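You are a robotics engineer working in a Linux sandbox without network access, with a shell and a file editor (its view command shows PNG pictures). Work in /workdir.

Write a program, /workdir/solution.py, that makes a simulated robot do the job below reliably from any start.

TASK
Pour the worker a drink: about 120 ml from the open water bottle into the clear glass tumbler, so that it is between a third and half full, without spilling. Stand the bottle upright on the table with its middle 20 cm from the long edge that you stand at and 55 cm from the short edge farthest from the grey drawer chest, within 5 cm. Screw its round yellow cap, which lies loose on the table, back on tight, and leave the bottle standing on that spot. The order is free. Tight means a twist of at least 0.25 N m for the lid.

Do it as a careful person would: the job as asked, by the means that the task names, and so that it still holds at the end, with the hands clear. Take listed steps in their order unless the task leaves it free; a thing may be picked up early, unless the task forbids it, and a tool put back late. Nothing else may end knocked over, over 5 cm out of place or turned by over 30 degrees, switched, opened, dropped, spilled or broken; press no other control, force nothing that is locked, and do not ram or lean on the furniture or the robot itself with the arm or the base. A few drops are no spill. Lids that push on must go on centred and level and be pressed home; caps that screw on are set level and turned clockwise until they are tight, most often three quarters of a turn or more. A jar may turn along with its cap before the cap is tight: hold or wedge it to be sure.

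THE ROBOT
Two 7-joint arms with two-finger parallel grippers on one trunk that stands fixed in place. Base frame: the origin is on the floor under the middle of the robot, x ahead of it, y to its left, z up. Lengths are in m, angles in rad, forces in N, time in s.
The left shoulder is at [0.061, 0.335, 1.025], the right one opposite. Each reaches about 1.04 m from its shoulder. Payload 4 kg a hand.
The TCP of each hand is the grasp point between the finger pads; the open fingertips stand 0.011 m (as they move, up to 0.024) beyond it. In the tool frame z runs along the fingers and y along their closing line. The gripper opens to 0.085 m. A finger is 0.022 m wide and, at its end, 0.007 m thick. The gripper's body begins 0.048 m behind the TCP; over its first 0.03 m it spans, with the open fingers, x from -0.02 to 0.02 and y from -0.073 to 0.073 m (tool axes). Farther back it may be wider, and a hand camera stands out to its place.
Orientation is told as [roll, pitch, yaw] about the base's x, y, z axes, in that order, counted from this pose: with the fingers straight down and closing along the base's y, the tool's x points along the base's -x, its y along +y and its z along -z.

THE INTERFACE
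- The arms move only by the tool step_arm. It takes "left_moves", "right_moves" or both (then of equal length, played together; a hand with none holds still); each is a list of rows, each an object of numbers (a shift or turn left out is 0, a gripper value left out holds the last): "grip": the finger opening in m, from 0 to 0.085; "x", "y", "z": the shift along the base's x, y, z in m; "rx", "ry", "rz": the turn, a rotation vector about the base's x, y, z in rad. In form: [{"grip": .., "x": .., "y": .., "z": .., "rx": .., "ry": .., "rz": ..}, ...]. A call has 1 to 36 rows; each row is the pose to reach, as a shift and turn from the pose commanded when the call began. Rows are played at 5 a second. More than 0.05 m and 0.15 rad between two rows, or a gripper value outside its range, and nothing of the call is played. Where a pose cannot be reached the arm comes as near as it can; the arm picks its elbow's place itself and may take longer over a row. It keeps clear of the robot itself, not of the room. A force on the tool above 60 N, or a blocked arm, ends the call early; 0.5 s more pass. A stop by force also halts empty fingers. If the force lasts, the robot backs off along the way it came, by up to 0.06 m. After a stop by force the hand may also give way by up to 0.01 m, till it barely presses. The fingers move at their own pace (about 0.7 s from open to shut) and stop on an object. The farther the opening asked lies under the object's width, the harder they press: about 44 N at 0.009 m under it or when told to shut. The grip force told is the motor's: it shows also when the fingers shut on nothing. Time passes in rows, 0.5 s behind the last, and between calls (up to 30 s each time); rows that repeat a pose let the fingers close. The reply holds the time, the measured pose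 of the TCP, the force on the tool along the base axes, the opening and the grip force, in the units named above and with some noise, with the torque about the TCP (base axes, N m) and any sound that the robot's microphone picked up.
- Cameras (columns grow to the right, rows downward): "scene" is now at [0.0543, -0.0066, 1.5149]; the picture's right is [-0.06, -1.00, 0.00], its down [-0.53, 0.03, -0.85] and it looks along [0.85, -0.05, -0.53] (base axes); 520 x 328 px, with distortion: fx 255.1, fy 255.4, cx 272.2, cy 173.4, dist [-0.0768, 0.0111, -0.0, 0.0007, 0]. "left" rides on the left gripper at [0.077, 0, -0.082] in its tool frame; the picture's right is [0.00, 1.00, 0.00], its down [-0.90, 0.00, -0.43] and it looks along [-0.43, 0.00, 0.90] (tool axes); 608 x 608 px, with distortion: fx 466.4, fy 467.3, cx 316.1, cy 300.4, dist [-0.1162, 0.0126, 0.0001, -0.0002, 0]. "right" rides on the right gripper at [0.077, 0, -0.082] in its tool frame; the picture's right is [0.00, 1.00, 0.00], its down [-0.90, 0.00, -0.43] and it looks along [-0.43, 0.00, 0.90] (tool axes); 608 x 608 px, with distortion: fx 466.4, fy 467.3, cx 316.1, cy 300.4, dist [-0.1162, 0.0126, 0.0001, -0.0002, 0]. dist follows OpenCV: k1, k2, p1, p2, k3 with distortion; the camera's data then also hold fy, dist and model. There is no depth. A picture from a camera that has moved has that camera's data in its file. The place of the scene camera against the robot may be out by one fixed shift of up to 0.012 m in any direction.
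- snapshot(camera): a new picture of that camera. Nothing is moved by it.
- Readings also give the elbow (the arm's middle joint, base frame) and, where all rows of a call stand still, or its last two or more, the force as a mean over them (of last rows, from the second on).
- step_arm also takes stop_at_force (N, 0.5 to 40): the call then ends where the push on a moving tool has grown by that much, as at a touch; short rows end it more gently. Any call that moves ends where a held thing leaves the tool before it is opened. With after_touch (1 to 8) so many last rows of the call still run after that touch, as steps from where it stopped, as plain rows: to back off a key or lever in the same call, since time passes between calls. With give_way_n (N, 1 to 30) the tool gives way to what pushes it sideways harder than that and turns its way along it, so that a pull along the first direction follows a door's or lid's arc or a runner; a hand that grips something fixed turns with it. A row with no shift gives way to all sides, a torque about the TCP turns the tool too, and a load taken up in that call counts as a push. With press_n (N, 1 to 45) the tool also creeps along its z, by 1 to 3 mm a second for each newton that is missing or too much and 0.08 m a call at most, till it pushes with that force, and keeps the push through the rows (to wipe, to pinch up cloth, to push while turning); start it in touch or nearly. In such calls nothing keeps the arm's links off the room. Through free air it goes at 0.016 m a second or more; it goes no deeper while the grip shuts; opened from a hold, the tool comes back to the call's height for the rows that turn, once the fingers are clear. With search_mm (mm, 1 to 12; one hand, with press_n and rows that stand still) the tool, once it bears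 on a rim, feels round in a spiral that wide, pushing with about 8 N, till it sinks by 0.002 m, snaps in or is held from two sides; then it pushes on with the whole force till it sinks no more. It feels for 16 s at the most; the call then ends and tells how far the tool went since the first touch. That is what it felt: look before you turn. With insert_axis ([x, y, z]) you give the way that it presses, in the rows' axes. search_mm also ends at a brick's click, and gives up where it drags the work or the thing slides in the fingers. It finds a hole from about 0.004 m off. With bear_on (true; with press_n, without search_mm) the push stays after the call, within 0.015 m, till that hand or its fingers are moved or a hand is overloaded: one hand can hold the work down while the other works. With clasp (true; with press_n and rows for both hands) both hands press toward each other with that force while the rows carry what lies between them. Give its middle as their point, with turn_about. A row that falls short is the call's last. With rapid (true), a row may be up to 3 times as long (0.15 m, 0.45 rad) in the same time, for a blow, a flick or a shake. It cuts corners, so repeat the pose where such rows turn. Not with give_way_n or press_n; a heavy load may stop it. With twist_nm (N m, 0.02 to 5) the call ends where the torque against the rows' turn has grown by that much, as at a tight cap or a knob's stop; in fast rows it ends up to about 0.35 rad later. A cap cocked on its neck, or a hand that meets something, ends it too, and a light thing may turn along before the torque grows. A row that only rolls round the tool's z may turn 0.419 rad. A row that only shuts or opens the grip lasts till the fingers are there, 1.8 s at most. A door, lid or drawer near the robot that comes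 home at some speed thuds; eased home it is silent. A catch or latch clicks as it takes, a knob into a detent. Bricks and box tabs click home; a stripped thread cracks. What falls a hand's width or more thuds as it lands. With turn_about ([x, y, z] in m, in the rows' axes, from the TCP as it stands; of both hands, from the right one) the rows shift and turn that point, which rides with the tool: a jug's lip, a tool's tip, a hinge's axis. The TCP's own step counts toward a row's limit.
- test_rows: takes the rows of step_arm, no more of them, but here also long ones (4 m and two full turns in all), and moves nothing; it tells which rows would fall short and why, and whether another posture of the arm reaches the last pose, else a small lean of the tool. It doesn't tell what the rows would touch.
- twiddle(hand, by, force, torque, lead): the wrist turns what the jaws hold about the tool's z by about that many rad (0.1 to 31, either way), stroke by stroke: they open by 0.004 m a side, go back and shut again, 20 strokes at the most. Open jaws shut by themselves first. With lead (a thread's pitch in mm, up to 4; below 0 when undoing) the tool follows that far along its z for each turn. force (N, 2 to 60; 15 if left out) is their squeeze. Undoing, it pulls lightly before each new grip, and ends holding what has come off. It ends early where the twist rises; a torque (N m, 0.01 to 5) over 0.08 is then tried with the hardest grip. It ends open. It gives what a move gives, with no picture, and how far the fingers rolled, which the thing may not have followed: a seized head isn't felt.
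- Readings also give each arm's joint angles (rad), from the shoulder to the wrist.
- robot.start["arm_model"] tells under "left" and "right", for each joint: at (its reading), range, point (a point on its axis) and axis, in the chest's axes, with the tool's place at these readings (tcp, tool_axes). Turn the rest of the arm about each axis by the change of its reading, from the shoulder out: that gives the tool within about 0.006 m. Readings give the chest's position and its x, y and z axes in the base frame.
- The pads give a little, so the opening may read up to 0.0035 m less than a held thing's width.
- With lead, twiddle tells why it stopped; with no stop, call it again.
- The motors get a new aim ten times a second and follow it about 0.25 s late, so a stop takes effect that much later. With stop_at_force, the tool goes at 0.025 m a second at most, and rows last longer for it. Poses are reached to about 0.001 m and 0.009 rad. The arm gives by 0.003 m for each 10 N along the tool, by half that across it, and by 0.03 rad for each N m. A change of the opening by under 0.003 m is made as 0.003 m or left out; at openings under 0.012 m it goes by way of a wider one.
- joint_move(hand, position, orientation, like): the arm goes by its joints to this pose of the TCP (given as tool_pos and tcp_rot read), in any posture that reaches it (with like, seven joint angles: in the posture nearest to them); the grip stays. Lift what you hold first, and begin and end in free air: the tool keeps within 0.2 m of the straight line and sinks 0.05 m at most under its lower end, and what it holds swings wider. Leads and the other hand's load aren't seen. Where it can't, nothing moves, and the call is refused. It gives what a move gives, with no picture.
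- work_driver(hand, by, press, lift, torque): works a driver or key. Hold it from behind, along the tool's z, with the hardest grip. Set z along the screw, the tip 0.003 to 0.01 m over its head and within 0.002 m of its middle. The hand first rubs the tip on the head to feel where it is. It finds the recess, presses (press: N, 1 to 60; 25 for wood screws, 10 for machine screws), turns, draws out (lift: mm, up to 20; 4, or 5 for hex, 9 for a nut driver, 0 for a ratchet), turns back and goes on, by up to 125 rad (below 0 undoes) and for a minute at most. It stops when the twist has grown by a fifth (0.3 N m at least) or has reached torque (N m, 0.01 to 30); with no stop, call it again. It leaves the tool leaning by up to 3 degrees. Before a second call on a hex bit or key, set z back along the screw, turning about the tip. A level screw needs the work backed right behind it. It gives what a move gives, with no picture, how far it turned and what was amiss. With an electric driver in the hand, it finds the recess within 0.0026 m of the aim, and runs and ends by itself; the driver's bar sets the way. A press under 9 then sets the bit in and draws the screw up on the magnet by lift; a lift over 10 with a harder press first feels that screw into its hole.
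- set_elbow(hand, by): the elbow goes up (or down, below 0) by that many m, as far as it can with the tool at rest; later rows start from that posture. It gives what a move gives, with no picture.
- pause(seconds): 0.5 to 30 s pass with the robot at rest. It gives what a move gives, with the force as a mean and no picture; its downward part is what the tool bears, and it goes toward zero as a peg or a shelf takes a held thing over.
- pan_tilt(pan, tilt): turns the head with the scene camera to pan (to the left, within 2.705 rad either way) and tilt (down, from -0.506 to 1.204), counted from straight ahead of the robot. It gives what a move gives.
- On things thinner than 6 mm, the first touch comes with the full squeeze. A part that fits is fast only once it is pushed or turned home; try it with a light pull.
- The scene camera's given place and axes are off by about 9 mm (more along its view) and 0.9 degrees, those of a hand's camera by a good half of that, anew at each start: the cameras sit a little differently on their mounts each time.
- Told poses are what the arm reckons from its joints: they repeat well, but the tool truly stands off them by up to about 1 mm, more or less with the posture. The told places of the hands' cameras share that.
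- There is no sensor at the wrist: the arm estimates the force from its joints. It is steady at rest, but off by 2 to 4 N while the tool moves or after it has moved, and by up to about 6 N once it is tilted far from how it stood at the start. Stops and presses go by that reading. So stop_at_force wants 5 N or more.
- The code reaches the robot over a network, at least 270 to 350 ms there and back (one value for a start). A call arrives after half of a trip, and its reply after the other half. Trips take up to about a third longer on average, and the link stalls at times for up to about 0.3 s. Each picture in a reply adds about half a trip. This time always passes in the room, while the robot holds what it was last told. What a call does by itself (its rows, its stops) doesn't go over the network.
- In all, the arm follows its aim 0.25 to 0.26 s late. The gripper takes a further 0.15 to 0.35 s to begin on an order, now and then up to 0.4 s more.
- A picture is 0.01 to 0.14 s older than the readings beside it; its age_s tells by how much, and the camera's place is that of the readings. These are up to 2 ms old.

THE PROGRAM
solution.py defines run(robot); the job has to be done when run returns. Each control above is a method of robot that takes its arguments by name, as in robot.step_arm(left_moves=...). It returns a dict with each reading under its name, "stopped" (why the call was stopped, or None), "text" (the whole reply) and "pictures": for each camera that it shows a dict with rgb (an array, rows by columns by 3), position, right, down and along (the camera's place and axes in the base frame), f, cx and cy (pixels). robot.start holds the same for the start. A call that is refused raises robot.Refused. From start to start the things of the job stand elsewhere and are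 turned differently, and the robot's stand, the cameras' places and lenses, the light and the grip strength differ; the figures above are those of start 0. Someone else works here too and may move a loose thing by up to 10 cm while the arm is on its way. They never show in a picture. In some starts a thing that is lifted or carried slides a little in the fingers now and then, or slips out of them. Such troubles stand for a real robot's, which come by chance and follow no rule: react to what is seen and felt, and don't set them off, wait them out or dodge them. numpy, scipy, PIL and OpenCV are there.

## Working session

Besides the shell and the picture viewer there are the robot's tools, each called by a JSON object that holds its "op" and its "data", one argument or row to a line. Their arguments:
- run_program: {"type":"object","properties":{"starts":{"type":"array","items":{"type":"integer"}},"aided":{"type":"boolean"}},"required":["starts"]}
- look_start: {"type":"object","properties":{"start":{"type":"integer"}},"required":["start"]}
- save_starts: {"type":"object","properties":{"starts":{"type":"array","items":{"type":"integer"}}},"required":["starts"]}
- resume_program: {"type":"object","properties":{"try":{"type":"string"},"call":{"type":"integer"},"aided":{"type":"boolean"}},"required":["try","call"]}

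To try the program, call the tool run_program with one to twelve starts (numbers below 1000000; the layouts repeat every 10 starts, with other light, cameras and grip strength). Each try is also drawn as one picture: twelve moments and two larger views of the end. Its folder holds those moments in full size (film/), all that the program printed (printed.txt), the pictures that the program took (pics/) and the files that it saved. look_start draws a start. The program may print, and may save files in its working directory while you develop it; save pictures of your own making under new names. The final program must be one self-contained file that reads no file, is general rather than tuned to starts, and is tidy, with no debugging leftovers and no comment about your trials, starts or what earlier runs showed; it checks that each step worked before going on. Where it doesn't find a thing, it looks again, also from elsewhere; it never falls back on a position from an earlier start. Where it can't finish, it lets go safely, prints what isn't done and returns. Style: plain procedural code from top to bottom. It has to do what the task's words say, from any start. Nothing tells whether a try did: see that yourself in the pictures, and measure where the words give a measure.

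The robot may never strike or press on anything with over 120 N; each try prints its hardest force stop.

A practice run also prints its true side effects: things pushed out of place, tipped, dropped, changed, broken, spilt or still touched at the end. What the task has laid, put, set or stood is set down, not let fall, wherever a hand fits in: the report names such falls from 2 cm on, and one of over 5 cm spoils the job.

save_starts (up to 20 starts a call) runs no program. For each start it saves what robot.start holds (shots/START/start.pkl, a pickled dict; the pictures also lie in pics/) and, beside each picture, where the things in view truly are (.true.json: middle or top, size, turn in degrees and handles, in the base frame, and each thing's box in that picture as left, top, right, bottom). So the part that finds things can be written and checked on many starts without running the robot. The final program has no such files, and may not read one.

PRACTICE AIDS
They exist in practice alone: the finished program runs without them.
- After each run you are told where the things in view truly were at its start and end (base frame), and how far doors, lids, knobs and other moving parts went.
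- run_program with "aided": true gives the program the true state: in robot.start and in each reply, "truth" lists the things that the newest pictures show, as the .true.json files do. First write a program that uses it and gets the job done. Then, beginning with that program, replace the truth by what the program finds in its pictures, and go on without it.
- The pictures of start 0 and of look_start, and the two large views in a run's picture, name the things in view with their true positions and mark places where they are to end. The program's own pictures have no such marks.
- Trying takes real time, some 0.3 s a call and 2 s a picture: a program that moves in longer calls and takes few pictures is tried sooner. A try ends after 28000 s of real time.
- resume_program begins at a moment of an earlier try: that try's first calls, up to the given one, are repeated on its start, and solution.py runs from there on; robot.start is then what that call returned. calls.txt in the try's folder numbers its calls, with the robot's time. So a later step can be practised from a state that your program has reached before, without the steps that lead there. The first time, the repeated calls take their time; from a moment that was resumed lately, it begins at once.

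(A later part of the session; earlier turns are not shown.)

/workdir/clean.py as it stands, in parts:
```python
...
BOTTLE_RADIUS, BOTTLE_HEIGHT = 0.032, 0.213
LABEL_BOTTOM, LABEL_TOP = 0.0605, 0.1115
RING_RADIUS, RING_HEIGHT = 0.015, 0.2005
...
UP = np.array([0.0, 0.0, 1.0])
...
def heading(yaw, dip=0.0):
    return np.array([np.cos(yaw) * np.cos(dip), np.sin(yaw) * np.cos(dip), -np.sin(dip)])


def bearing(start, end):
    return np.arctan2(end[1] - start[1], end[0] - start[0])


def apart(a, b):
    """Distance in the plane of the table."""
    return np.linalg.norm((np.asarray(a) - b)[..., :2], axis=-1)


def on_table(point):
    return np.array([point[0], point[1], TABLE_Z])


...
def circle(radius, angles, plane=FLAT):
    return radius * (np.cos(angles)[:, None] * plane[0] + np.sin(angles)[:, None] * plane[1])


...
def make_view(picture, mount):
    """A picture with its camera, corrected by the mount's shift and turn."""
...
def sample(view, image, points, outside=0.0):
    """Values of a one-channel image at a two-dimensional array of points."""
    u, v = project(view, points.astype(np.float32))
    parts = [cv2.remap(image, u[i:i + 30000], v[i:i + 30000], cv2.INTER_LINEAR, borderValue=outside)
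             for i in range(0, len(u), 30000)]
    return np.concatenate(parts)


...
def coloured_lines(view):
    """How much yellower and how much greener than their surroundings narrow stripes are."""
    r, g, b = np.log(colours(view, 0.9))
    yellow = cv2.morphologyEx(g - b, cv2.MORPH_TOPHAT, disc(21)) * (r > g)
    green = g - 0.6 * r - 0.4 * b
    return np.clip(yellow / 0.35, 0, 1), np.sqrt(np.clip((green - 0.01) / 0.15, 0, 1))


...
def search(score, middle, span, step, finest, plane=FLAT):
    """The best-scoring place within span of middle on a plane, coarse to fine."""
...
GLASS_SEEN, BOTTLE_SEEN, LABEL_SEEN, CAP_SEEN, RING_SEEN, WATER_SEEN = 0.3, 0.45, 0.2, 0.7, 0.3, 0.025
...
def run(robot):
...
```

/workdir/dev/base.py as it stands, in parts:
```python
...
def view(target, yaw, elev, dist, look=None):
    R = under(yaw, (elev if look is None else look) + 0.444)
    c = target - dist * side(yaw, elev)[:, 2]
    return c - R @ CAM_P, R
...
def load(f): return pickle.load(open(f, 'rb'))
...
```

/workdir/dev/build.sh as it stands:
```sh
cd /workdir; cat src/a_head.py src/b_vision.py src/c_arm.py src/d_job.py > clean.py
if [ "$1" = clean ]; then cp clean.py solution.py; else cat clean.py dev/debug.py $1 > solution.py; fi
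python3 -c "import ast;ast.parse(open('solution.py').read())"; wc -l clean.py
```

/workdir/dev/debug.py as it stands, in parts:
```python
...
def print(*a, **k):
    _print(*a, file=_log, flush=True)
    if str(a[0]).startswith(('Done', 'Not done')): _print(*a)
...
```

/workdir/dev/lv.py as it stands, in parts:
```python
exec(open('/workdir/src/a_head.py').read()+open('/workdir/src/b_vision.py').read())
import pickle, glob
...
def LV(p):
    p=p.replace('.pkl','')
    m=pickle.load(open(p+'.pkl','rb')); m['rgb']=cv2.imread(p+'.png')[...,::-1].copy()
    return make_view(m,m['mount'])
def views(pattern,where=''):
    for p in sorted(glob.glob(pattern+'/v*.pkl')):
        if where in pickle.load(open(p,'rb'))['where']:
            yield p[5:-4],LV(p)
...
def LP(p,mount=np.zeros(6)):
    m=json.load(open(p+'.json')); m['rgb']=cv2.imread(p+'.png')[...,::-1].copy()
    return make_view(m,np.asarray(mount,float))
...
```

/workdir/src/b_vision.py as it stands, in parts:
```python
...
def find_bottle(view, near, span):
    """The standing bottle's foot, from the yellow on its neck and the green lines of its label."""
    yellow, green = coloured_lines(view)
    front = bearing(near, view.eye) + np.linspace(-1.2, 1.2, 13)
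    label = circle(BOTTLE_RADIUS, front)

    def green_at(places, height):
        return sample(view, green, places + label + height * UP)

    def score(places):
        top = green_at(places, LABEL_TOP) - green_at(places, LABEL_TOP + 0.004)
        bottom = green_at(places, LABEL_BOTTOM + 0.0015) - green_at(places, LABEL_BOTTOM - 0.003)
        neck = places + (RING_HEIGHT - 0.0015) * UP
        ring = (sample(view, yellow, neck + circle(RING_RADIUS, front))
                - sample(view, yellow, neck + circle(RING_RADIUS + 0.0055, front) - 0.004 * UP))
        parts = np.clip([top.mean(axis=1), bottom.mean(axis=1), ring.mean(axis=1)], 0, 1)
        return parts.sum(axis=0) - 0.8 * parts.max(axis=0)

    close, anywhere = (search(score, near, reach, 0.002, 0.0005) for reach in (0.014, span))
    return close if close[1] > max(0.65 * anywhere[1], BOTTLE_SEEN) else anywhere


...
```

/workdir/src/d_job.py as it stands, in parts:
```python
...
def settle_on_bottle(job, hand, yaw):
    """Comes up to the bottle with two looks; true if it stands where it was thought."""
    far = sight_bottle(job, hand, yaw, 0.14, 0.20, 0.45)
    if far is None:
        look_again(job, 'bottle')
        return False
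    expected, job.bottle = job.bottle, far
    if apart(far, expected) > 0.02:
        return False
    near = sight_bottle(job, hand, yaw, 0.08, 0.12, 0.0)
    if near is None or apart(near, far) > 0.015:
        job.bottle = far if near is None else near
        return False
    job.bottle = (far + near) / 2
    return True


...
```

```bash
cd /workdir && nproc && cat > dev/fb.py <<'E'
exec(open('dev/lv.py').read())
from multiprocessing import Pool
cv2.setNumThreads(1)
def fb2(view,near,span,sunks=(-0.006,-0.003,0,0.003,0.006)):
    yellow, green = coloured_lines(view)
    front = bearing(near, view.eye) + np.linspace(-1.2, 1.2, 13)
    label = circle(BOTTLE_RADIUS, front)
    def green_at(places, height): return sample(view, green, places + label + height * UP)
    def score(places):
        top = green_at(places, LABEL_TOP) - green_at(places, LABEL_TOP + 0.004)
        bottom = green_at(places, LABEL_BOTTOM + 0.0015) - green_at(places, LABEL_BOTTOM - 0.003)
        neck = places + (RING_HEIGHT - 0.0015) * UP
        ring = (sample(view, yellow, neck + circle(RING_RADIUS, front)) - sample(view, yellow, neck + circle(RING_RADIUS + 0.0055, front) - 0.004 * UP))
        parts = np.clip([top.mean(axis=1), bottom.mean(axis=1), ring.mean(axis=1)], 0, 1)
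        return parts.sum(axis=0) - 0.8 * parts.max(axis=0)
    close, anywhere = (max((search(score, near+s*UP, reach, 0.002, 0.0005) for s in sunks),key=lambda f:f[1]) for reach in (0.014, span))
    return close if close[1] > max(0.65 * anywhere[1], BOTTLE_SEEN) else anywhere
def job(run):
    out=[]; pre=None; cnt={'left':0,'right':0}
    for p in sorted(glob.glob(run+'/v*.pkl')):
        m=pickle.load(open(p,'rb'))
        if 'watch_glass' in m['where'] and pre is None: pre=m['mount']
        if 'settle_on_bottle' not in m['where'] or 'water bottle' not in m['truth'] or 'look_round' in m['where']: continue
        h=m['hand']; cnt[h]+=1
        if cnt[h]>2: continue
        v=LV(p); t=on_table(m['truth']['water bottle']['centre']); d=heading(bearing(v.eye,t)); s=np.cross(UP,d)
        near=t+0.003*d
        res=[]
        for mount in (m['mount'], pre if h=='right' else m['mount']):
            vv=make_view(v.picture,mount)
            for f in (find_bottle,fb2):
                pl,q=f(vv,near,0.13); res.append([(pl-t)@d*1000,(pl-t)@s*1000,(pl[2]-0.75)*1000,q])
        out.append((run[5:],h,cnt[h],m['mount'][2]*1000,(pre[2]*1000 if pre is not None else 0),np.array(res)))
    return out
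if __name__=='__main__':
    runs=sorted(glob.glob('runs/01[89]*')+glob.glob('runs/023*')+glob.glob('runs/026*'))
    with Pool(4) as P: R=sum(P.map(job,runs),[])
    pickle.dump(R,open('/tmp/fb.pkl','wb'))
    for h in ('left','right'):
        for k in (1,2):
            A=np.array([r[5] for r in R if r[1]==h and r[2]==k])
            for i,name in enumerate(('now','now+dz','pre','pre+dz')):
                if h=='left' and i>1: continue
                a=A[:,i]; print(h,k,name.ljust(7),len(a),'along %.1f+-%.1f max %.1f'%(a[:,0].mean(),a[:,0].std(),abs(a[:,0]).max()),'side %.1f max %.1f'%(a[:,1].std(),abs(a[:,1]).max()),'dz %.1f+-%.1f'%(a[:,2].mean(),a[:,2].std()),'q min %.2f med %.2f'%(a[:,3].min(),np.median(a[:,3])))
    print([(round(r[3]),round(r[4])) for r in R if r[1]=='right' and r[2]==2])
E
time python3 dev/fb.py
```

```text
2
left 1 now     24 along -0.3+-1.8 max 4.1 side 1.0 max 4.0 dz 0.0+-0.0 q min 0.92 med 1.15
left 1 now+dz  24 along -0.1+-2.2 max 4.3 side 1.0 max 4.0 dz -0.4+-1.0 q min 0.92 med 1.15
left 2 now     24 along -0.8+-1.9 max 4.1 side 1.1 max 4.6 dz 0.0+-0.0 q min 1.02 med 1.56
left 2 now+dz  24 along -0.3+-2.3 max 4.1 side 1.1 max 4.6 dz -0.4+-1.0 q min 1.38 med 1.58
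right 1 now     24 along 0.9+-1.2 max 4.4 side 1.5 max 5.3 dz 0.0+-0.0 q min 0.87 med 1.01
right 1 now+dz  24 along 1.8+-2.2 max 6.6 side 1.5 max 5.6 dz -1.5+-2.9 q min 0.89 med 1.03
right 1 pre     24 along 0.5+-1.3 max 4.4 side 1.5 max 5.6 dz 0.0+-0.0 q min 0.79 med 0.99
right 1 pre+dz  24 along -0.2+-2.4 max 5.0 side 1.5 max 5.6 dz 1.0+-2.7 q min 0.88 med 1.04
right 2 now     24 along 4.6+-14.2 max 72.0 side 4.1 max 19.8 dz 0.0+-0.0 q min 0.61 med 1.33
right 2 now+dz  24 along 2.2+-2.0 max 5.8 side 1.6 max 6.4 dz -0.5+-1.4 q min 1.19 med 1.36
right 2 pre     24 along 0.2+-2.2 max 8.1 side 1.5 max 5.9 dz 0.0+-0.0 q min 0.59 med 1.22
right 2 pre+dz  24 along -1.0+-2.4 max 5.7 side 1.4 max 5.9 dz 1.1+-1.5 q min 1.13 med 1.31
[(4, -2), (0, 2), (-2, -6), (0, -8), (-10, -10), (-14, -14), (-4, -6), (-12, -14), (0, -10), (6, 6), (8, 6), (-6, -6), (-2, -6), (8, 4), (10, 6), (4, -2), (0, 0), (8, 4), (10, 6), (0, -8), (6, 4), (-4, -6), (-10, -10), (20, 12)]
real	0m44.409s
user	1m25.011s
sys	0m1.833s
```

```bash
cd /workdir && cat > dev/fb3.py <<'E'
import sys; sys.path.insert(0,'dev')
from fb import *
import time
def job3(run):
    out=[]
    P=sorted(glob.glob(run+'/v*.pkl')); t=None
    for p in P:
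        m=pickle.load(open(p,'rb'))
        if 'water bottle' in m['truth']: t=on_table(m['truth']['water bottle']['centre']); break
    for p in P[:8]:
        m=pickle.load(open(p,'rb'))
        if m['where']!='look_round': continue
        v=LV(p); near=on_table(v.eye); near[0]=0.83
        r=[]
        for s in ((0,),(-0.008,-0.004,0,0.004,0.008),(-0.012,-0.008,-0.004,0,0.004,0.008,0.012)):
            pl,q=fb2(v,near,0.3,s); r.append((apart(pl,t),q))
        out.append((run[5:],p[-8:-4],m['hand'],np.array(r)))
    return out
if __name__=='__main__':
    runs=sorted(glob.glob('runs/01[789]*')+glob.glob('runs/023*')+glob.glob('runs/026*'))
    with Pool(2) as P: R=sum(P.map(job3,runs),[])
    A=np.array([r[3] for r in R])
    for i in range(3):
        ok=A[:,i,0]<0.03
        print(i,'true',ok.sum(),np.sort(A[ok,i,1])[:8].round(2),'err max %.3f'%A[ok,i,0].max(),'false',(~ok).sum(),np.sort(A[~ok,i,1])[::-1][:8].round(2))
    for r in R:
        if r[3][1,0]>0.03 and r[3][1,1]>0.4: print(r[:3],r[3].round(2).tolist())
E
time python3 dev/fb3.py
```

```text
0 true 31 [0.43 0.46 0.46 0.49 0.55 0.56 0.58 0.6 ] err max 0.013 false 33 [0.41 0.36 0.34 0.33 0.33 0.33 0.32 0.32]
1 true 31 [0.48 0.49 0.55 0.56 0.57 0.59 0.6  0.61] err max 0.016 false 33 [0.43 0.41 0.37 0.36 0.36 0.35 0.33 0.33]
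2 true 31 [0.48 0.49 0.56 0.57 0.57 0.59 0.6  0.61] err max 0.018 false 33 [0.43 0.41 0.37 0.37 0.36 0.36 0.33 0.33]
('019_start21', 'v001', 'left') [[0.56, 0.3], [0.56, 0.43], [0.57, 0.43]]
('019_start41', 'v001', 'left') [[0.56, 0.41], [0.56, 0.41], [0.56, 0.41]]
real	2m8.855s
user	4m12.819s
sys	0m1.048s
```

```bash
cd /workdir && python3 - <<'E'
p='src/b_vision.py'; s=open(p).read()
a='''    close, anywhere = (search(score, near, reach, 0.002, 0.0005) for reach in (0.014, span))
    return close if close[1] > max(0.65 * anywhere[1], BOTTLE_SEEN) else anywhere
'''
b='''    def best_within(reach):
        # The camera's height is known only roughly, so the foot is tried at several heights.
        finds = [search(score, near + rise * UP, reach, 0.002, 0.0005) for rise in np.linspace(-0.008, 0.008, 5)]
        foot, quality = max(finds, key=lambda find: find[1])
        return on_table(foot), quality

    close, anywhere = best_within(0.014), best_within(span)
    return close if close[1] > max(0.65 * anywhere[1], BOTTLE_SEEN) else anywhere
'''
assert a in s; open(p,'w').write(s.replace(a,b))
p='src/d_job.py'; s=open(p).read()
a='''        job.bottle = far if near is None else near
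'''
assert a in s; open(p,'w').write(s.replace(a,''))
E
python3 dev/fb.py | grep -v "+dz" | head -6; python3 - <<'E'
import glob,re
v={'left':[],'right':[]}
for run in sorted(glob.glob('/workdir/runs/01[89]*')+glob.glob('/workdir/runs/023*')):
    L=open(run+'/log.txt').read().split('\n')
    for a,b in zip(L,L[1:]):
        if a.startswith('LOOK') and a.split()[3].endswith('grasp_bottle'):
            m=re.search(r'\(np.float64\((.*?)\), ([\d.]+)',b); v[a.split()[2]].append((round(float(m.group(1))*1000,1),round(float(m.group(2)),2)))
for h in v: print(h,len(v[h]),sorted(x[0] for x in v[h])[:4],sorted(x[0] for x in v[h])[-4:],min(x[1] for x in v[h]))
E
sed -n '/^def settle_on_bottle/,/^def squeeze/p' src/d_job.py
```

```text
left 1 now     24 along -0.1+-2.2 max 5.0 side 1.0 max 4.0 dz 0.0+-0.0 q min 0.92 med 1.15
left 2 now     24 along -0.6+-2.0 max 4.1 side 1.1 max 4.6 dz 0.0+-0.0 q min 1.02 med 1.56
right 1 now     24 along 2.1+-2.0 max 7.3 side 1.5 max 5.5 dz 0.0+-0.0 q min 0.88 med 1.04
right 1 pre     24 along -0.2+-2.8 max 6.1 side 1.5 max 5.6 dz 0.0+-0.0 q min 0.89 med 1.04
right 2 now     24 along 2.1+-2.3 max 7.8 side 1.5 max 5.9 dz 0.0+-0.0 q min 1.19 med 1.34
right 2 pre     24 along -1.0+-2.6 max 6.4 side 1.4 max 5.8 dz 0.0+-0.0 q min 1.03 med 1.32
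left 28 [-2.5, -2.5, -2.5, -1.5] [1.5, 2.0, 2.0, 3.0] 0.32
right 44 [-2.5, -2.0, -2.0, -1.5] [3.0, 3.5, 3.5, 4.0] 0.29
def settle_on_bottle(job, hand, yaw):
    """Comes up to the bottle with two looks; true if it stands where it was thought."""
    far = sight_bottle(job, hand, yaw, 0.14, 0.20, 0.45)
    if far is None:
        look_again(job, 'bottle')
        return False
    expected, job.bottle = job.bottle, far
    if apart(far, expected) > 0.02:
        return False
    near = sight_bottle(job, hand, yaw, 0.08, 0.12, 0.0)
    if near is None or apart(near, far) > 0.015:
        return False
    job.bottle = (far + near) / 2
    return True


def squeeze_bottle(job, hand, force):
```

```bash
cd /workdir && sed -i 's/for rise in np.linspace(-0.008, 0.008, 5)\]/for rise in np.linspace(-0.006, 0.006, 5)]/' src/b_vision.py && grep -n "for rise" src/b_vision.py && sh dev/build.sh clean && awk 'length>120' solution.py; python3 - <<'E'
exec(open('dev/lv.py').read())
# margins of the neck search: believed bottle vs truth at the first neck look, and that with the new fit's error
import re
out=[]
for run in sorted(glob.glob('runs/01[89]*')+glob.glob('runs/023*')):
    for n,v in views(run,'sight_neck'):
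        m=v.picture
        if 'water bottle' in m['truth']: out.append(((np.array(m['truth']['water bottle']['centre'])-m['state']['bottle'])[:2]*1000).round(0))
        break
print(np.abs(out).max(0),np.std(out,0),np.mean(out,0))
t=np.array([0.701,0.048,0.75])
for n in (204,210,217,223):
    print(find_bottle(LP('runs/025_start3317/pics/%d_right'%n,np.array([1.4,0.6,20,-0.4,0.8,0.1])/1000),t,0.13))
E
```

```text
180:        finds = [search(score, near + rise * UP, reach, 0.002, 0.0005) for rise in np.linspace(-0.006, 0.006, 5)]
1436 clean.py
[4. 5.] [1.3    1.2389] [-0.6957 -0.8261]
(array([0.708, 0.046, 0.75 ]), 1.2233915328979492)
(array([0.708, 0.046, 0.75 ]), 1.2750442028045654)
(array([0.708 , 0.0465, 0.75  ]), 1.2541446685791016)
(array([0.708, 0.046, 0.75 ]), 1.3146770000457764)
```

{"op": "run_program", "data": {
  "starts": [3317,5540,5541,5542,5543,5544,5545,5546,5547,5548,5549,5557],
  "aided": false
}}

```text
start 3317: the program ran to its end; ended at 454 s after 239 calls; force stops 0; side effects: none; picture: runs/027_start3317/film.png
truly, at the start (base frame, m): water bottle middle [0.701, -0.13, 0.856], turned 117.0 degrees; tumbler middle [0.613, -0.33, 0.796], turned -71.0 degrees; table marking spot top [0.75, 0.18, 0.75], turned -90.0 degrees; pen middle [0.574, 0.108, 0.755], turned -63.0 degrees
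truly, at the end (base frame, m): water bottle middle [0.687, 0.045, 0.856], turned 132.0 degrees; tumbler middle [0.613, -0.33, 0.796], turned -71.0 degrees; table marking spot top [0.75, 0.18, 0.75], turned -90.0 degrees; lid middle [0.687, 0.045, 0.96], turned -7.0 degrees; left marking template middle [0.565, 0.325, 0.759], turned -5.0 degrees; left insole middle [0.601, 0.347, 0.755], turned -3.0 degrees; left insole middle [0.643, 0.471, 0.791], turned 0.0 degrees; left insole middle [0.637, 0.473, 0.785], turned 0.0 degrees; left insole middle [0.636, 0.489, 0.78], turned -2.0 degrees; left insole middle [0.629, 0.504, 0.774], turned -4.0 degrees; marked left insole middle [0.889, -0.253, 0.818], turned 177.0 degrees; marked left insole middle [0.895, -0.256, 0.824], turned 176.0 degrees; left insole middle [0.623, 0.516, 0.767], turned -6.0 degrees; marked left insole middle [0.882, -0.246, 0.805], turned -179.0 degrees; pen middle [0.574, 0.108, 0.755], turned -63.0 degrees; marked left insole middle [0.895, -0.251, 0.812], turned 177.0 degrees
Done: about 122 ml poured, the cap is tight and the bottle is on its spot.

start 5540: the program ran to its end; ended at 479 s after 249 calls; force stops 0; side effects: none; picture: runs/027_start5540/film.png
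truly, at the start (base frame, m): water bottle middle [0.803, -0.036, 0.856], turned 128.0 degrees; tumbler middle [0.714, -0.185, 0.796], turned -122.0 degrees; table marking spot top [0.85, 0.23, 0.75], turned -90.0 degrees
truly, at the end (base frame, m): water bottle middle [0.789, 0.103, 0.856], turned 134.0 degrees; tumbler middle [0.714, -0.185, 0.796], turned -122.0 degrees; table marking spot top [0.85, 0.23, 0.75], turned -90.0 degrees; lid middle [0.789, 0.103, 0.96], turned -26.0 degrees; left marking template middle [0.665, 0.375, 0.759], turned -5.0 degrees; left insole middle [0.701, 0.397, 0.755], turned -3.0 degrees; pen middle [0.674, 0.158, 0.755], turned -63.0 degrees
Done: about 123 ml poured, the cap is tight and the bottle is on its spot.

start 5541: the program ran to its end; ended at 505 s after 288 calls; force stops 0; side effects: none; picture: runs/027_start5541/film.png
truly, at the start (base frame, m): water bottle middle [0.715, 0.009, 0.856], turned 100.0 degrees; tumbler middle [0.655, -0.247, 0.796], turned 76.0 degrees; table marking spot top [0.75, 0.23, 0.75], turned -90.0 degrees; pen middle [0.574, 0.158, 0.755], turned -63.0 degrees
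truly, at the end (base frame, m): water bottle middle [0.707, 0.083, 0.856], turned 136.0 degrees; tumbler middle [0.655, -0.247, 0.796], turned 76.0 degrees; table marking spot top [0.75, 0.23, 0.75], turned -90.0 degrees; lid middle [0.707, 0.083, 0.96], turned -12.0 degrees; left marking template middle [0.565, 0.375, 0.759], turned -5.0 degrees; left insole middle [0.601, 0.397, 0.755], turned -3.0 degrees; pen middle [0.574, 0.158, 0.755], turned -63.0 degrees; marked left insole middle [0.889, -0.203, 0.818], turned 177.0 degrees; marked left insole middle [0.895, -0.206, 0.824], turned 176.0 degrees; left insole middle [0.643, 0.521, 0.791], turned 0.0 degrees; marked left insole middle [0.882, -0.196, 0.805], turned -179.0 degrees; left insole middle [0.637, 0.523, 0.785], turned 0.0 degrees; marked left insole middle [0.895, -0.201, 0.812], turned 177.0 degrees; left insole middle [0.636, 0.539, 0.78], turned -2.0 degrees; marked left insole middle [0.896, -0.193, 0.799], turned -180.0 degrees; marked left insole middle [0.891, -0.191, 0.793], turned -179.0 degrees
Done: about 117 ml poured, the cap is tight and the bottle is on its spot.

start 5542: the program ran to its end; ended at 455 s after 228 calls; force stops 0; side effects: none; picture: runs/027_start5542/film.png
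truly, at the start (base frame, m): water bottle middle [0.771, -0.048, 0.856], turned -175.0 degrees; tumbler middle [0.701, -0.227, 0.796], turned -118.0 degrees; table marking spot top [0.8, 0.23, 0.75], turned -90.0 degrees; pen middle [0.624, 0.158, 0.755], turned -63.0 degrees; left marking template middle [0.615, 0.375, 0.759], turned -5.0 degrees
truly, at the end (base frame, m): water bottle middle [0.751, 0.108, 0.856], turned -165.0 degrees; tumbler middle [0.701, -0.227, 0.796], turned -118.0 degrees; table marking spot top [0.8, 0.23, 0.75], turned -90.0 degrees; lid middle [0.751, 0.108, 0.96], turned -11.0 degrees; left marking template middle [0.615, 0.375, 0.759], turned -5.0 degrees; left insole middle [0.651, 0.397, 0.755], turned -3.0 degrees; pen middle [0.624, 0.158, 0.755], turned -63.0 degrees; left insole middle [0.693, 0.521, 0.791], turned 0.0 degrees; left insole middle [0.687, 0.523, 0.785], turned 0.0 degrees
Done: about 117 ml poured, the cap is tight and the bottle is on its spot.

start 5543: the program ran to its end; ended at 495 s after 266 calls; force stops 0; side effects: none; picture: runs/027_start5543/film.png
truly, at the start (base frame, m): water bottle middle [0.772, -0.044, 0.856], turned 133.0 degrees; tumbler middle [0.708, -0.262, 0.796], turned -158.0 degrees; table marking spot top [0.8, 0.23, 0.75], turned -90.0 degrees; pen middle [0.624, 0.158, 0.755], turned -63.0 degrees
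truly, at the end (base frame, m): water bottle middle [0.744, 0.087, 0.856], turned 134.0 degrees; tumbler middle [0.708, -0.262, 0.796], turned -158.0 degrees; table marking spot top [0.8, 0.23, 0.75], turned -90.0 degrees; lid middle [0.744, 0.087, 0.96], turned -7.0 degrees; left marking template middle [0.615, 0.375, 0.759], turned -5.0 degrees; left insole middle [0.651, 0.397, 0.755], turned -3.0 degrees; pen middle [0.624, 0.158, 0.755], turned -63.0 degrees; left insole middle [0.693, 0.521, 0.791], turned 0.0 degrees; left insole middle [0.687, 0.523, 0.785], turned 0.0 degrees
Done: about 123 ml poured, the cap is tight and the bottle is on its spot.

start 5544: the program ran to its end; ended at 473 s after 243 calls; force stops 0; side effects: none; picture: runs/027_start5544/film.png
truly, at the start (base frame, m): water bottle middle [0.82, -0.01, 0.856], turned -90.0 degrees; tumbler middle [0.729, -0.269, 0.796], turned 18.0 degrees; table marking spot top [0.85, 0.23, 0.75], turned -90.0 degrees
truly, at the end (base frame, m): water bottle middle [0.795, 0.091, 0.856], turned -75.0 degrees; tumbler middle [0.729, -0.269, 0.796], turned 18.0 degrees; table marking spot top [0.85, 0.23, 0.75], turned -90.0 degrees; lid middle [0.795, 0.091, 0.96], turned -4.0 degrees; left marking template middle [0.665, 0.375, 0.759], turned -5.0 degrees; left insole middle [0.701, 0.397, 0.755], turned -3.0 degrees
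Done: about 120 ml poured, the cap is tight and the bottle is on its spot.

start 5545: the program ran to its end; ended at 472 s after 252 calls; force stops 0; side effects: none; picture: runs/027_start5545/film.png
truly, at the start (base frame, m): water bottle middle [0.757, -0.011, 0.856], turned 13.0 degrees; tumbler middle [0.702, -0.18, 0.796], turned 164.0 degrees; table marking spot top [0.8, 0.23, 0.75], turned -90.0 degrees
truly, at the end (base frame, m): water bottle middle [0.756, 0.104, 0.856], turned 46.0 degrees; tumbler middle [0.702, -0.18, 0.796], turned 164.0 degrees; table marking spot top [0.8, 0.23, 0.75], turned -90.0 degrees; lid middle [0.756, 0.104, 0.96], turned -2.0 degrees; left marking template middle [0.615, 0.375, 0.759], turned -5.0 degrees; left insole middle [0.651, 0.397, 0.755], turned -3.0 degrees; pen middle [0.624, 0.158, 0.755], turned -63.0 degrees; left insole middle [0.693, 0.521, 0.791], turned 0.0 degrees; left insole middle [0.687, 0.523, 0.785], turned 0.0 degrees
Done: about 119 ml poured, the cap is tight and the bottle is on its spot.

start 5546: the program ran to its end; ended at 496 s after 261 calls; force stops 0; side effects: none; picture: runs/027_start5546/film.png
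truly, at the start (base frame, m): water bottle middle [0.765, 0.019, 0.856], turned 100.0 degrees; tumbler middle [0.68, -0.129, 0.796], turned -80.0 degrees; table marking spot top [0.8, 0.28, 0.75], turned -90.0 degrees
truly, at the end (base frame, m): water bottle middle [0.751, 0.15, 0.856], turned 108.0 degrees; tumbler middle [0.68, -0.129, 0.796], turned -80.0 degrees; table marking spot top [0.8, 0.28, 0.75], turned -90.0 degrees; lid middle [0.751, 0.15, 0.96], turned -163.0 degrees; left marking template middle [0.615, 0.425, 0.759], turned -5.0 degrees; pen middle [0.624, 0.208, 0.755], turned -63.0 degrees; left insole middle [0.651, 0.447, 0.755], turned -3.0 degrees
Done: about 119 ml poured, the cap is tight and the bottle is on its spot.

start 5547: the program ran to its end; ended at 434 s after 230 calls; force stops 0; side effects: none; picture: runs/027_start5547/film.png
truly, at the start (base frame, m): water bottle middle [0.701, -0.13, 0.856], turned 117.0 degrees; tumbler middle [0.613, -0.33, 0.796], turned -71.0 degrees; table marking spot top [0.75, 0.18, 0.75], turned -90.0 degrees
truly, at the end (base frame, m): water bottle middle [0.696, 0.043, 0.856], turned 132.0 degrees; tumbler middle [0.613, -0.33, 0.796], turned -71.0 degrees; table marking spot top [0.75, 0.18, 0.75], turned -90.0 degrees; lid middle [0.696, 0.043, 0.96], turned -6.0 degrees; left marking template middle [0.565, 0.325, 0.759], turned -5.0 degrees; left insole middle [0.601, 0.347, 0.755], turned -3.0 degrees; left insole middle [0.643, 0.471, 0.791], turned 0.0 degrees; left insole middle [0.637, 0.473, 0.785], turned 0.0 degrees; left insole middle [0.636, 0.489, 0.78], turned -2.0 degrees; left insole middle [0.629, 0.504, 0.774], turned -4.0 degrees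; marked left insole middle [0.889, -0.253, 0.818], turned 177.0 degrees; marked left insole middle [0.895, -0.256, 0.824], turned 176.0 degrees; marked left insole middle [0.882, -0.246, 0.805], turned -179.0 degrees; left insole middle [0.623, 0.516, 0.767], turned -6.0 degrees; marked left insole middle [0.895, -0.251, 0.812], turned 177.0 degrees; left insole middle [0.619, 0.527, 0.761], turned -6.0 degrees
Done: about 118 ml poured, the cap is tight and the bottle is on its spot.

start 5548: the program ran to its end; ended at 460 s after 248 calls; force stops 0; side effects: none; picture: runs/027_start5548/film.png
truly, at the start (base frame, m): water bottle middle [0.755, -0.097, 0.856], turned 81.0 degrees; tumbler middle [0.69, -0.19, 0.796], turned -90.0 degrees; table marking spot top [0.8, 0.23, 0.75], turned -90.0 degrees
truly, at the end (base frame, m): water bottle middle [0.74, 0.099, 0.856], turned 134.0 degrees; tumbler middle [0.69, -0.19, 0.796], turned -90.0 degrees; table marking spot top [0.8, 0.23, 0.75], turned -90.0 degrees; lid middle [0.74, 0.099, 0.96], turned -10.0 degrees; left marking template middle [0.615, 0.375, 0.759], turned -5.0 degrees; left insole middle [0.651, 0.397, 0.755], turned -3.0 degrees; pen middle [0.624, 0.158, 0.755], turned -63.0 degrees; left insole middle [0.693, 0.521, 0.791], turned 0.0 degrees; left insole middle [0.687, 0.523, 0.785], turned 0.0 degrees
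Done: about 123 ml poured, the cap is tight and the bottle is on its spot.

start 5549: the program ran to its end; ended at 454 s after 233 calls; force stops 0; side effects: none; picture: runs/027_start5549/film.png
truly, at the start (base frame, m): water bottle middle [0.714, 0.015, 0.856], turned 69.0 degrees; tumbler middle [0.615, -0.17, 0.796], turned -35.0 degrees; table marking spot top [0.75, 0.28, 0.75], turned -90.0 degrees
truly, at the end (base frame, m): water bottle middle [0.695, 0.138, 0.856], turned 78.0 degrees; tumbler middle [0.615, -0.17, 0.796], turned -35.0 degrees; table marking spot top [0.75, 0.28, 0.75], turned -90.0 degrees; lid middle [0.695, 0.138, 0.96], turned -7.0 degrees; left marking template middle [0.565, 0.425, 0.759], turned -5.0 degrees; pen middle [0.574, 0.208, 0.755], turned -63.0 degrees; left insole middle [0.601, 0.447, 0.755], turned -3.0 degrees; marked left insole middle [0.889, -0.153, 0.818], turned 177.0 degrees; marked left insole middle [0.895, -0.156, 0.824], turned 176.0 degrees; marked left insole middle [0.882, -0.146, 0.805], turned -179.0 degrees; marked left insole middle [0.895, -0.151, 0.812], turned 177.0 degrees; marked left insole middle [0.896, -0.143, 0.799], turned -180.0 degrees; marked left insole middle [0.891, -0.141, 0.793], turned -179.0 degrees; left insole middle [0.643, 0.571, 0.791], turned 0.0 degrees; marked left insole middle [0.9, -0.137, 0.787], turned -177.0 degrees; left insole middle [0.637, 0.573, 0.785], turned 0.0 degrees
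Done: about 115 ml poured, the cap is tight and the bottle is on its spot.

start 5557: the program ran to its end; ended at 473 s after 245 calls; force stops 0; side effects: none; picture: runs/027_start5557/film.png
truly, at the start (base frame, m): water bottle middle [0.701, -0.13, 0.856], turned 117.0 degrees; tumbler middle [0.613, -0.33, 0.796], turned -71.0 degrees; table marking spot top [0.75, 0.18, 0.75], turned -90.0 degrees
truly, at the end (base frame, m): water bottle middle [0.697, 0.047, 0.856], turned 135.0 degrees; tumbler middle [0.613, -0.33, 0.796], turned -71.0 degrees; table marking spot top [0.75, 0.18, 0.75], turned -90.0 degrees; lid middle [0.697, 0.047, 0.96], turned -2.0 degrees; left marking template middle [0.565, 0.325, 0.759], turned -5.0 degrees; left insole middle [0.601, 0.347, 0.755], turned -3.0 degrees; left insole middle [0.643, 0.471, 0.791], turned 0.0 degrees; left insole middle [0.637, 0.473, 0.785], turned 0.0 degrees; left insole middle [0.636, 0.489, 0.78], turned -2.0 degrees; left insole middle [0.629, 0.504, 0.774], turned -4.0 degrees; marked left insole middle [0.889, -0.253, 0.818], turned 177.0 degrees; marked left insole middle [0.895, -0.256, 0.824], turned 176.0 degrees; marked left insole middle [0.882, -0.246, 0.805], turned -179.0 degrees; left insole middle [0.623, 0.516, 0.767], turned -6.0 degrees; marked left insole middle [0.895, -0.251, 0.812], turned 177.0 degrees; pen middle [0.574, 0.108, 0.755], turned -63.0 degrees
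Done: about 123 ml poured, the cap is tight and the bottle is on its spot.
```

```bash
cd /workdir; python3 dev/audit.py 'runs/027*'; cmp solution.py runs/027_start5557/solution.py && echo same; python3 - <<'E'
import numpy as np
end={3317:(.687,.045,.75,.18),5540:(.789,.103,.85,.23),5541:(.707,.083,.75,.23),5542:(.751,.108,.8,.23),5543:(.744,.087,.8,.23),5544:(.795,.091,.85,.23),5545:(.756,.104,.8,.23),5546:(.751,.15,.8,.28),5547:(.696,.043,.75,.18),5548:(.74,.099,.8,.23),5549:(.695,.138,.75,.28),5557:(.697,.047,.75,.18)}
print({k:round(100*np.hypot(x-(a-.05),y-(b-.13)),1) for k,(x,y,a,b) in end.items()})
E
```

```text
start3317 ^^s7^3wFb7wb3w24bwb8FGBBs4p^B7^3B7G
start5540 ^^s7^3wFb3Fb5wb3w25bwb6FGBBs4p^B7^3B7G
start5541 ^^s3^3wFb3Fb3Fb7wb3wFb6wb3w24bwb7FGBBs3pp^B7^3B7G
start5542 ^^s7^3wFb6wb3w21bwb7FGBBs4p^B6^3B6G
start5543 ^^s7^3wFb3Fb6wb3w25bwb8FGBBs4p^GB8^3B6G
start5544 ^^s7^3wFb7wb3w24bwb8FGBBs4p^B7^3B7G
start5545 ^^s7^3wFb5wb3w24bwFb8FGBBs4p^B6^3B6G
start5546 ^^s7^3wFb3Fb5wb3w24bwb6FGBBs4p^BGB8^3B6G
start5547 ^^s7^3wFb7wb3w22bwb8FGBBs4p^B6^3B6G
start5548 ^^s7^3wFb12wb3w25bwb6FGBBs4p^B6^3B6G
start5549 ^^s7^3wFb6wb3w23bwb7FGBBs4p^B6^3B6G
start5557 ^^s7^3wFb7wb3w25bwb9FGBBs4p^B6^3B6G
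(400, 640, 3)
same
{3317: np.float64(1.4), 5540: np.float64(1.1), 5541: np.float64(1.8), 5542: np.float64(0.8), 5543: np.float64(1.4), 5544: np.float64(1.0), 5545: np.float64(0.7), 5546: np.float64(0.1), 5547: np.float64(0.8), 5548: np.float64(1.0), 5549: np.float64(1.3), 5557: np.float64(0.4)}
```

View /tmp/a.png

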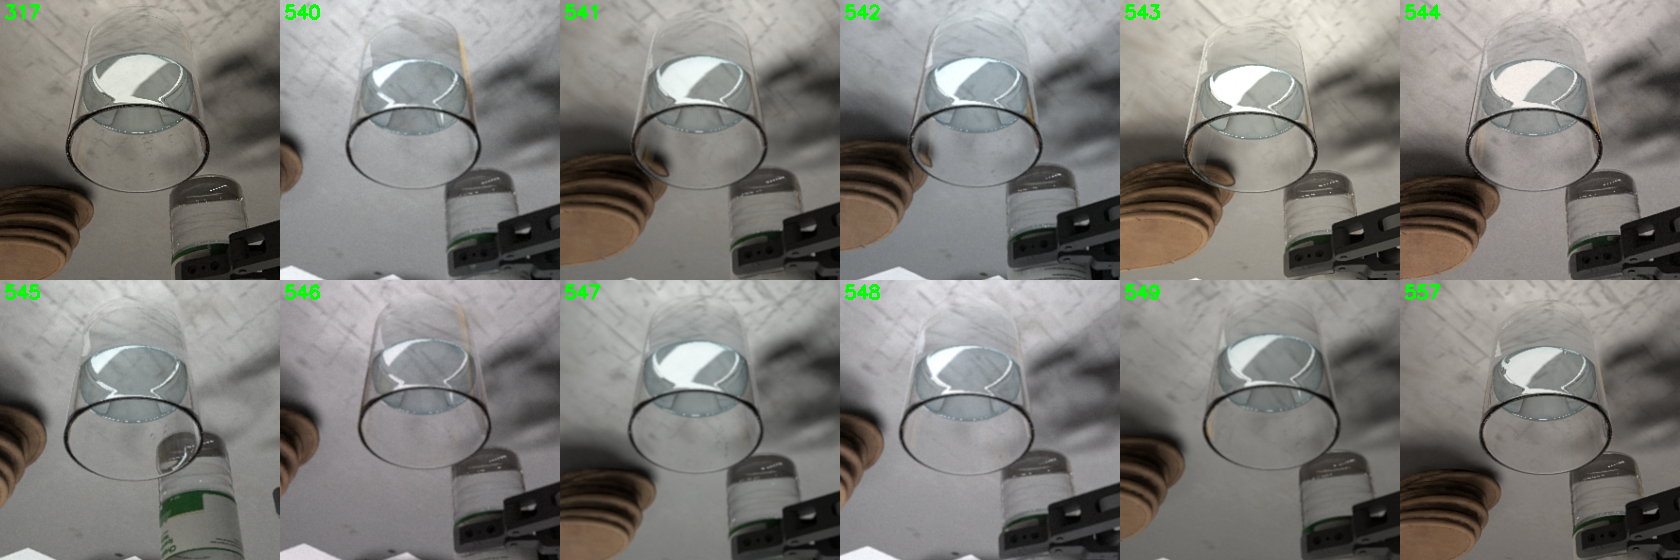

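```bash
cd /workdir && wc -l solution.py && python3 -m py_compile solution.py && grep -nE "truth|open\(|pickle|imwrite|\.save\(|DEBUG|debug" solution.py | head; ls runs | grep '^027'; for d in runs/027_*; do echo "== $d"; grep -c twiddle $d/calls.txt; cat $d/printed.txt | tail -5; done
```

```text
1436 solution.py
027_start3317
027_start5540
027_start5541
027_start5542
027_start5543
027_start5544
027_start5545
027_start5546
027_start5547
027_start5548
027_start5549
027_start5557
== runs/027_start3317
1
Done: about 122 ml poured, the cap is tight and the bottle is on its spot.
== runs/027_start5540
1
Done: about 123 ml poured, the cap is tight and the bottle is on its spot.
== runs/027_start5541
1
Done: about 117 ml poured, the cap is tight and the bottle is on its spot.
== runs/027_start5542
1
Done: about 117 ml poured, the cap is tight and the bottle is on its spot.
== runs/027_start5543
1
Done: about 123 ml poured, the cap is tight and the bottle is on its spot.
== runs/027_start5544
1
Done: about 120 ml poured, the cap is tight and the bottle is on its spot.
== runs/027_start5545
1
Done: about 119 ml poured, the cap is tight and the bottle is on its spot.
== runs/027_start5546
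1
Done: about 119 ml poured, the cap is tight and the bottle is on its spot.
== runs/027_start5547
1
Done: about 118 ml poured, the cap is tight and the bottle is on its spot.
== runs/027_start5548
1
Done: about 123 ml poured, the cap is tight and the bottle is on its spot.
== runs/027_start5549
1
Done: about 115 ml poured, the cap is tight and the bottle is on its spot.
== runs/027_start5557
1
Done: about 123 ml poured, the cap is tight and the bottle is on its spot.
```

```bash
cd /workdir && ls runs/027_start5546 runs/027_start5546/film; tail -30 runs/027_start5546/calls.txt | cut -c1-260; echo; tail -22 runs/027_start5547/calls.txt | cut -c1-260
```

```text
runs/027_start5546:
calls.txt
film
film.png
pics
printed.txt
solution.py

runs/027_start5546/film:
00_0s.png
01_27s.png
02_47s.png
03_73s.png
04_106s.png
05_137s.png
06_173s.png
07_204s.png
08_253s.png
09_325s.png
10_382s.png
11_496s.png
232 404.2 s snapshot
233 408.6 s step_arm
234 408.9 s snapshot
235 409.4 s snapshot
236 411.0 s step_arm
237 414.2 s step_arm
238 457.9 s twiddle
239 460.1 s step_arm
240 461.5 s step_arm
241 465.1 s step_arm
242 467.7 s step_arm
243 469.1 s step_arm
244 469.4 s snapshot
245 471.2 s step_arm
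246 471.5 s snapshot
247 473.4 s step_arm
248 473.7 s snapshot
249 475.5 s step_arm
250 475.8 s snapshot
251 477.6 s step_arm
252 477.9 s snapshot
253 479.8 s step_arm
254 480.1 s snapshot
255 482.9 s step_arm
256 485.7 s step_arm
257 487.9 s step_arm
258 489.9 s step_arm
259 492.1 s step_arm
260 492.4 s snapshot
261 495.9 s step_arm

209 399.0 s step_arm
210 402.4 s step_arm
211 405.3 s step_arm
212 406.7 s step_arm
213 407.0 s snapshot
214 408.9 s step_arm
215 409.2 s snapshot
216 411.1 s step_arm
217 411.4 s snapshot
218 413.2 s step_arm
219 413.6 s snapshot
220 415.6 s step_arm
221 415.9 s snapshot
222 417.7 s step_arm
223 418.1 s snapshot
224 420.9 s step_arm
225 423.8 s step_arm
226 426.0 s step_arm
227 428.1 s step_arm
228 430.2 s step_arm
229 430.6 s snapshot
230 433.5 s step_arm
```

```bash
cd /workdir && cmp solution.py runs/027_start5546/solution.py && echo same; for d in runs/027_*; do awk -v d=$d '/twiddle/{print d, $2-p} {p=$2}' $d/calls.txt; done; grep -n "twiddle" -B25 -A30 solution.py | sed -n 1,110p; ls runs/027_start5546/pics | tail -24
```

```text
same
runs/027_start3317 29.4
runs/027_start5540 29.8
runs/027_start5541 29.3
runs/027_start5542 29.5
runs/027_start5543 30.1
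runs/027_start5544 31.2
runs/027_start5545 29.1
runs/027_start5546 43.7
runs/027_start5547 29.5
runs/027_start5548 29.7
runs/027_start5549 30.5
runs/027_start5557 29.6
1332-    """Lets the held cap down over the neck; true once it sits on the thread."""
1333-    for _ in range(3):
1334-        foot = sight_neck(job)
1335-        if not cap_secure(job):
1336-            break
1337-        if foot is None:
1338-            continue
1339-        job.bottle = foot
1340-        above = cap_pose(foot + (CAP_ON_RIM + 0.003) * UP, CAPPING_AXES, job.cap_hold)
1341-        move_exactly(job, 'left', *above, 0.01)
1342-        if cap_held(job) and press_cap_on(job):
1343-            return True
1344-        move(job, 'left', above[0] + 0.012 * UP, above[1], 0.008)
1345-    return not cap_held(job) and retake_cap(job) and press_cap_on(job)
1346-
1347-
1348-def tighten_cap(job):
1349-    """Turns the seated cap and lets go; true if it has run down its thread and is tight."""
1350-    place, axes = tool(job, 'left')
1351-    slid = seated_pose(job)[0][2] - place[2]
1352-    if abs(slid) > 0.003:
1353-        set_grip(job, 'left', job.cap_width + 0.006)
1354-        move_exactly(job, 'left', place + slid * UP, axes)
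1355-    job.cap_hold, rolled, tight = None, 0.0, False
1356-    for _ in range(2):
1357:        stopped = order(job, 'twiddle', hand='left', by=8.0, force=20, torque=TWIST, lead=THREAD_LEAD_MM)
1358-        rolled += abs(job.readings['fingers rolled'])
1359-        tight = 'torque asked' in (stopped or '')
1360-        if tight:
1361-            break
1362-        squeeze_bottle(job, 'right', CLAMPING_N)
1363-    set_grip(job, 'left', OPEN)
1364-    place, axes = tool(job, 'left')
1365-    move(job, 'left', place + 0.03 * UP, axes, 0.015)
1366-    move(job, 'left', place + 0.03 * UP, hanging_hand(0, 0, CAMERA_AHEAD / 2))
1367-    stand_by(job, 'left')
1368-    return tight and rolled > 2.5
1369-
1370-
1371-def cap_bottle(job):
1372-    """The right hand holds the bottle on the table while the left one screws the cap on."""
1373-    leave_bottle(job, 'left')
1374-    take_posture(job, 'left', 'hanging')
1375-    for _ in range(12):
1376-        grasp_bottle(job, 'right')
1377-        parked = job.bottle
1378-        if lift_cap(job):
1379-            carry_bottle(job, 'right', job.capping_spot)
1380-            if cap_held(job):
1381-                stand_bottle(job)
1382-                if seat_cap(job):
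1383-                    if not tighten_cap(job):
1384-                        raise Unable('the cap did not come tight')
1385-                    return
1386-                move(job, 'left', *raised(job, 'left', tool(job, 'left'), OVER_BOTTLE + 0.03), 0.025)
1387-            put_bottle(job, 'right', parked)
263_right.json
263_right.png
265_right.json
265_right.png
269_left.json
269_left.png
271_left.json
271_left.png
272_left.json
272_left.png
282_right.json
282_right.png
284_right.json
284_right.png
286_right.json
286_right.png
288_right.json
288_right.png
290_right.json
290_right.png
292_right.json
292_right.png
299_right.json
299_right.png
```

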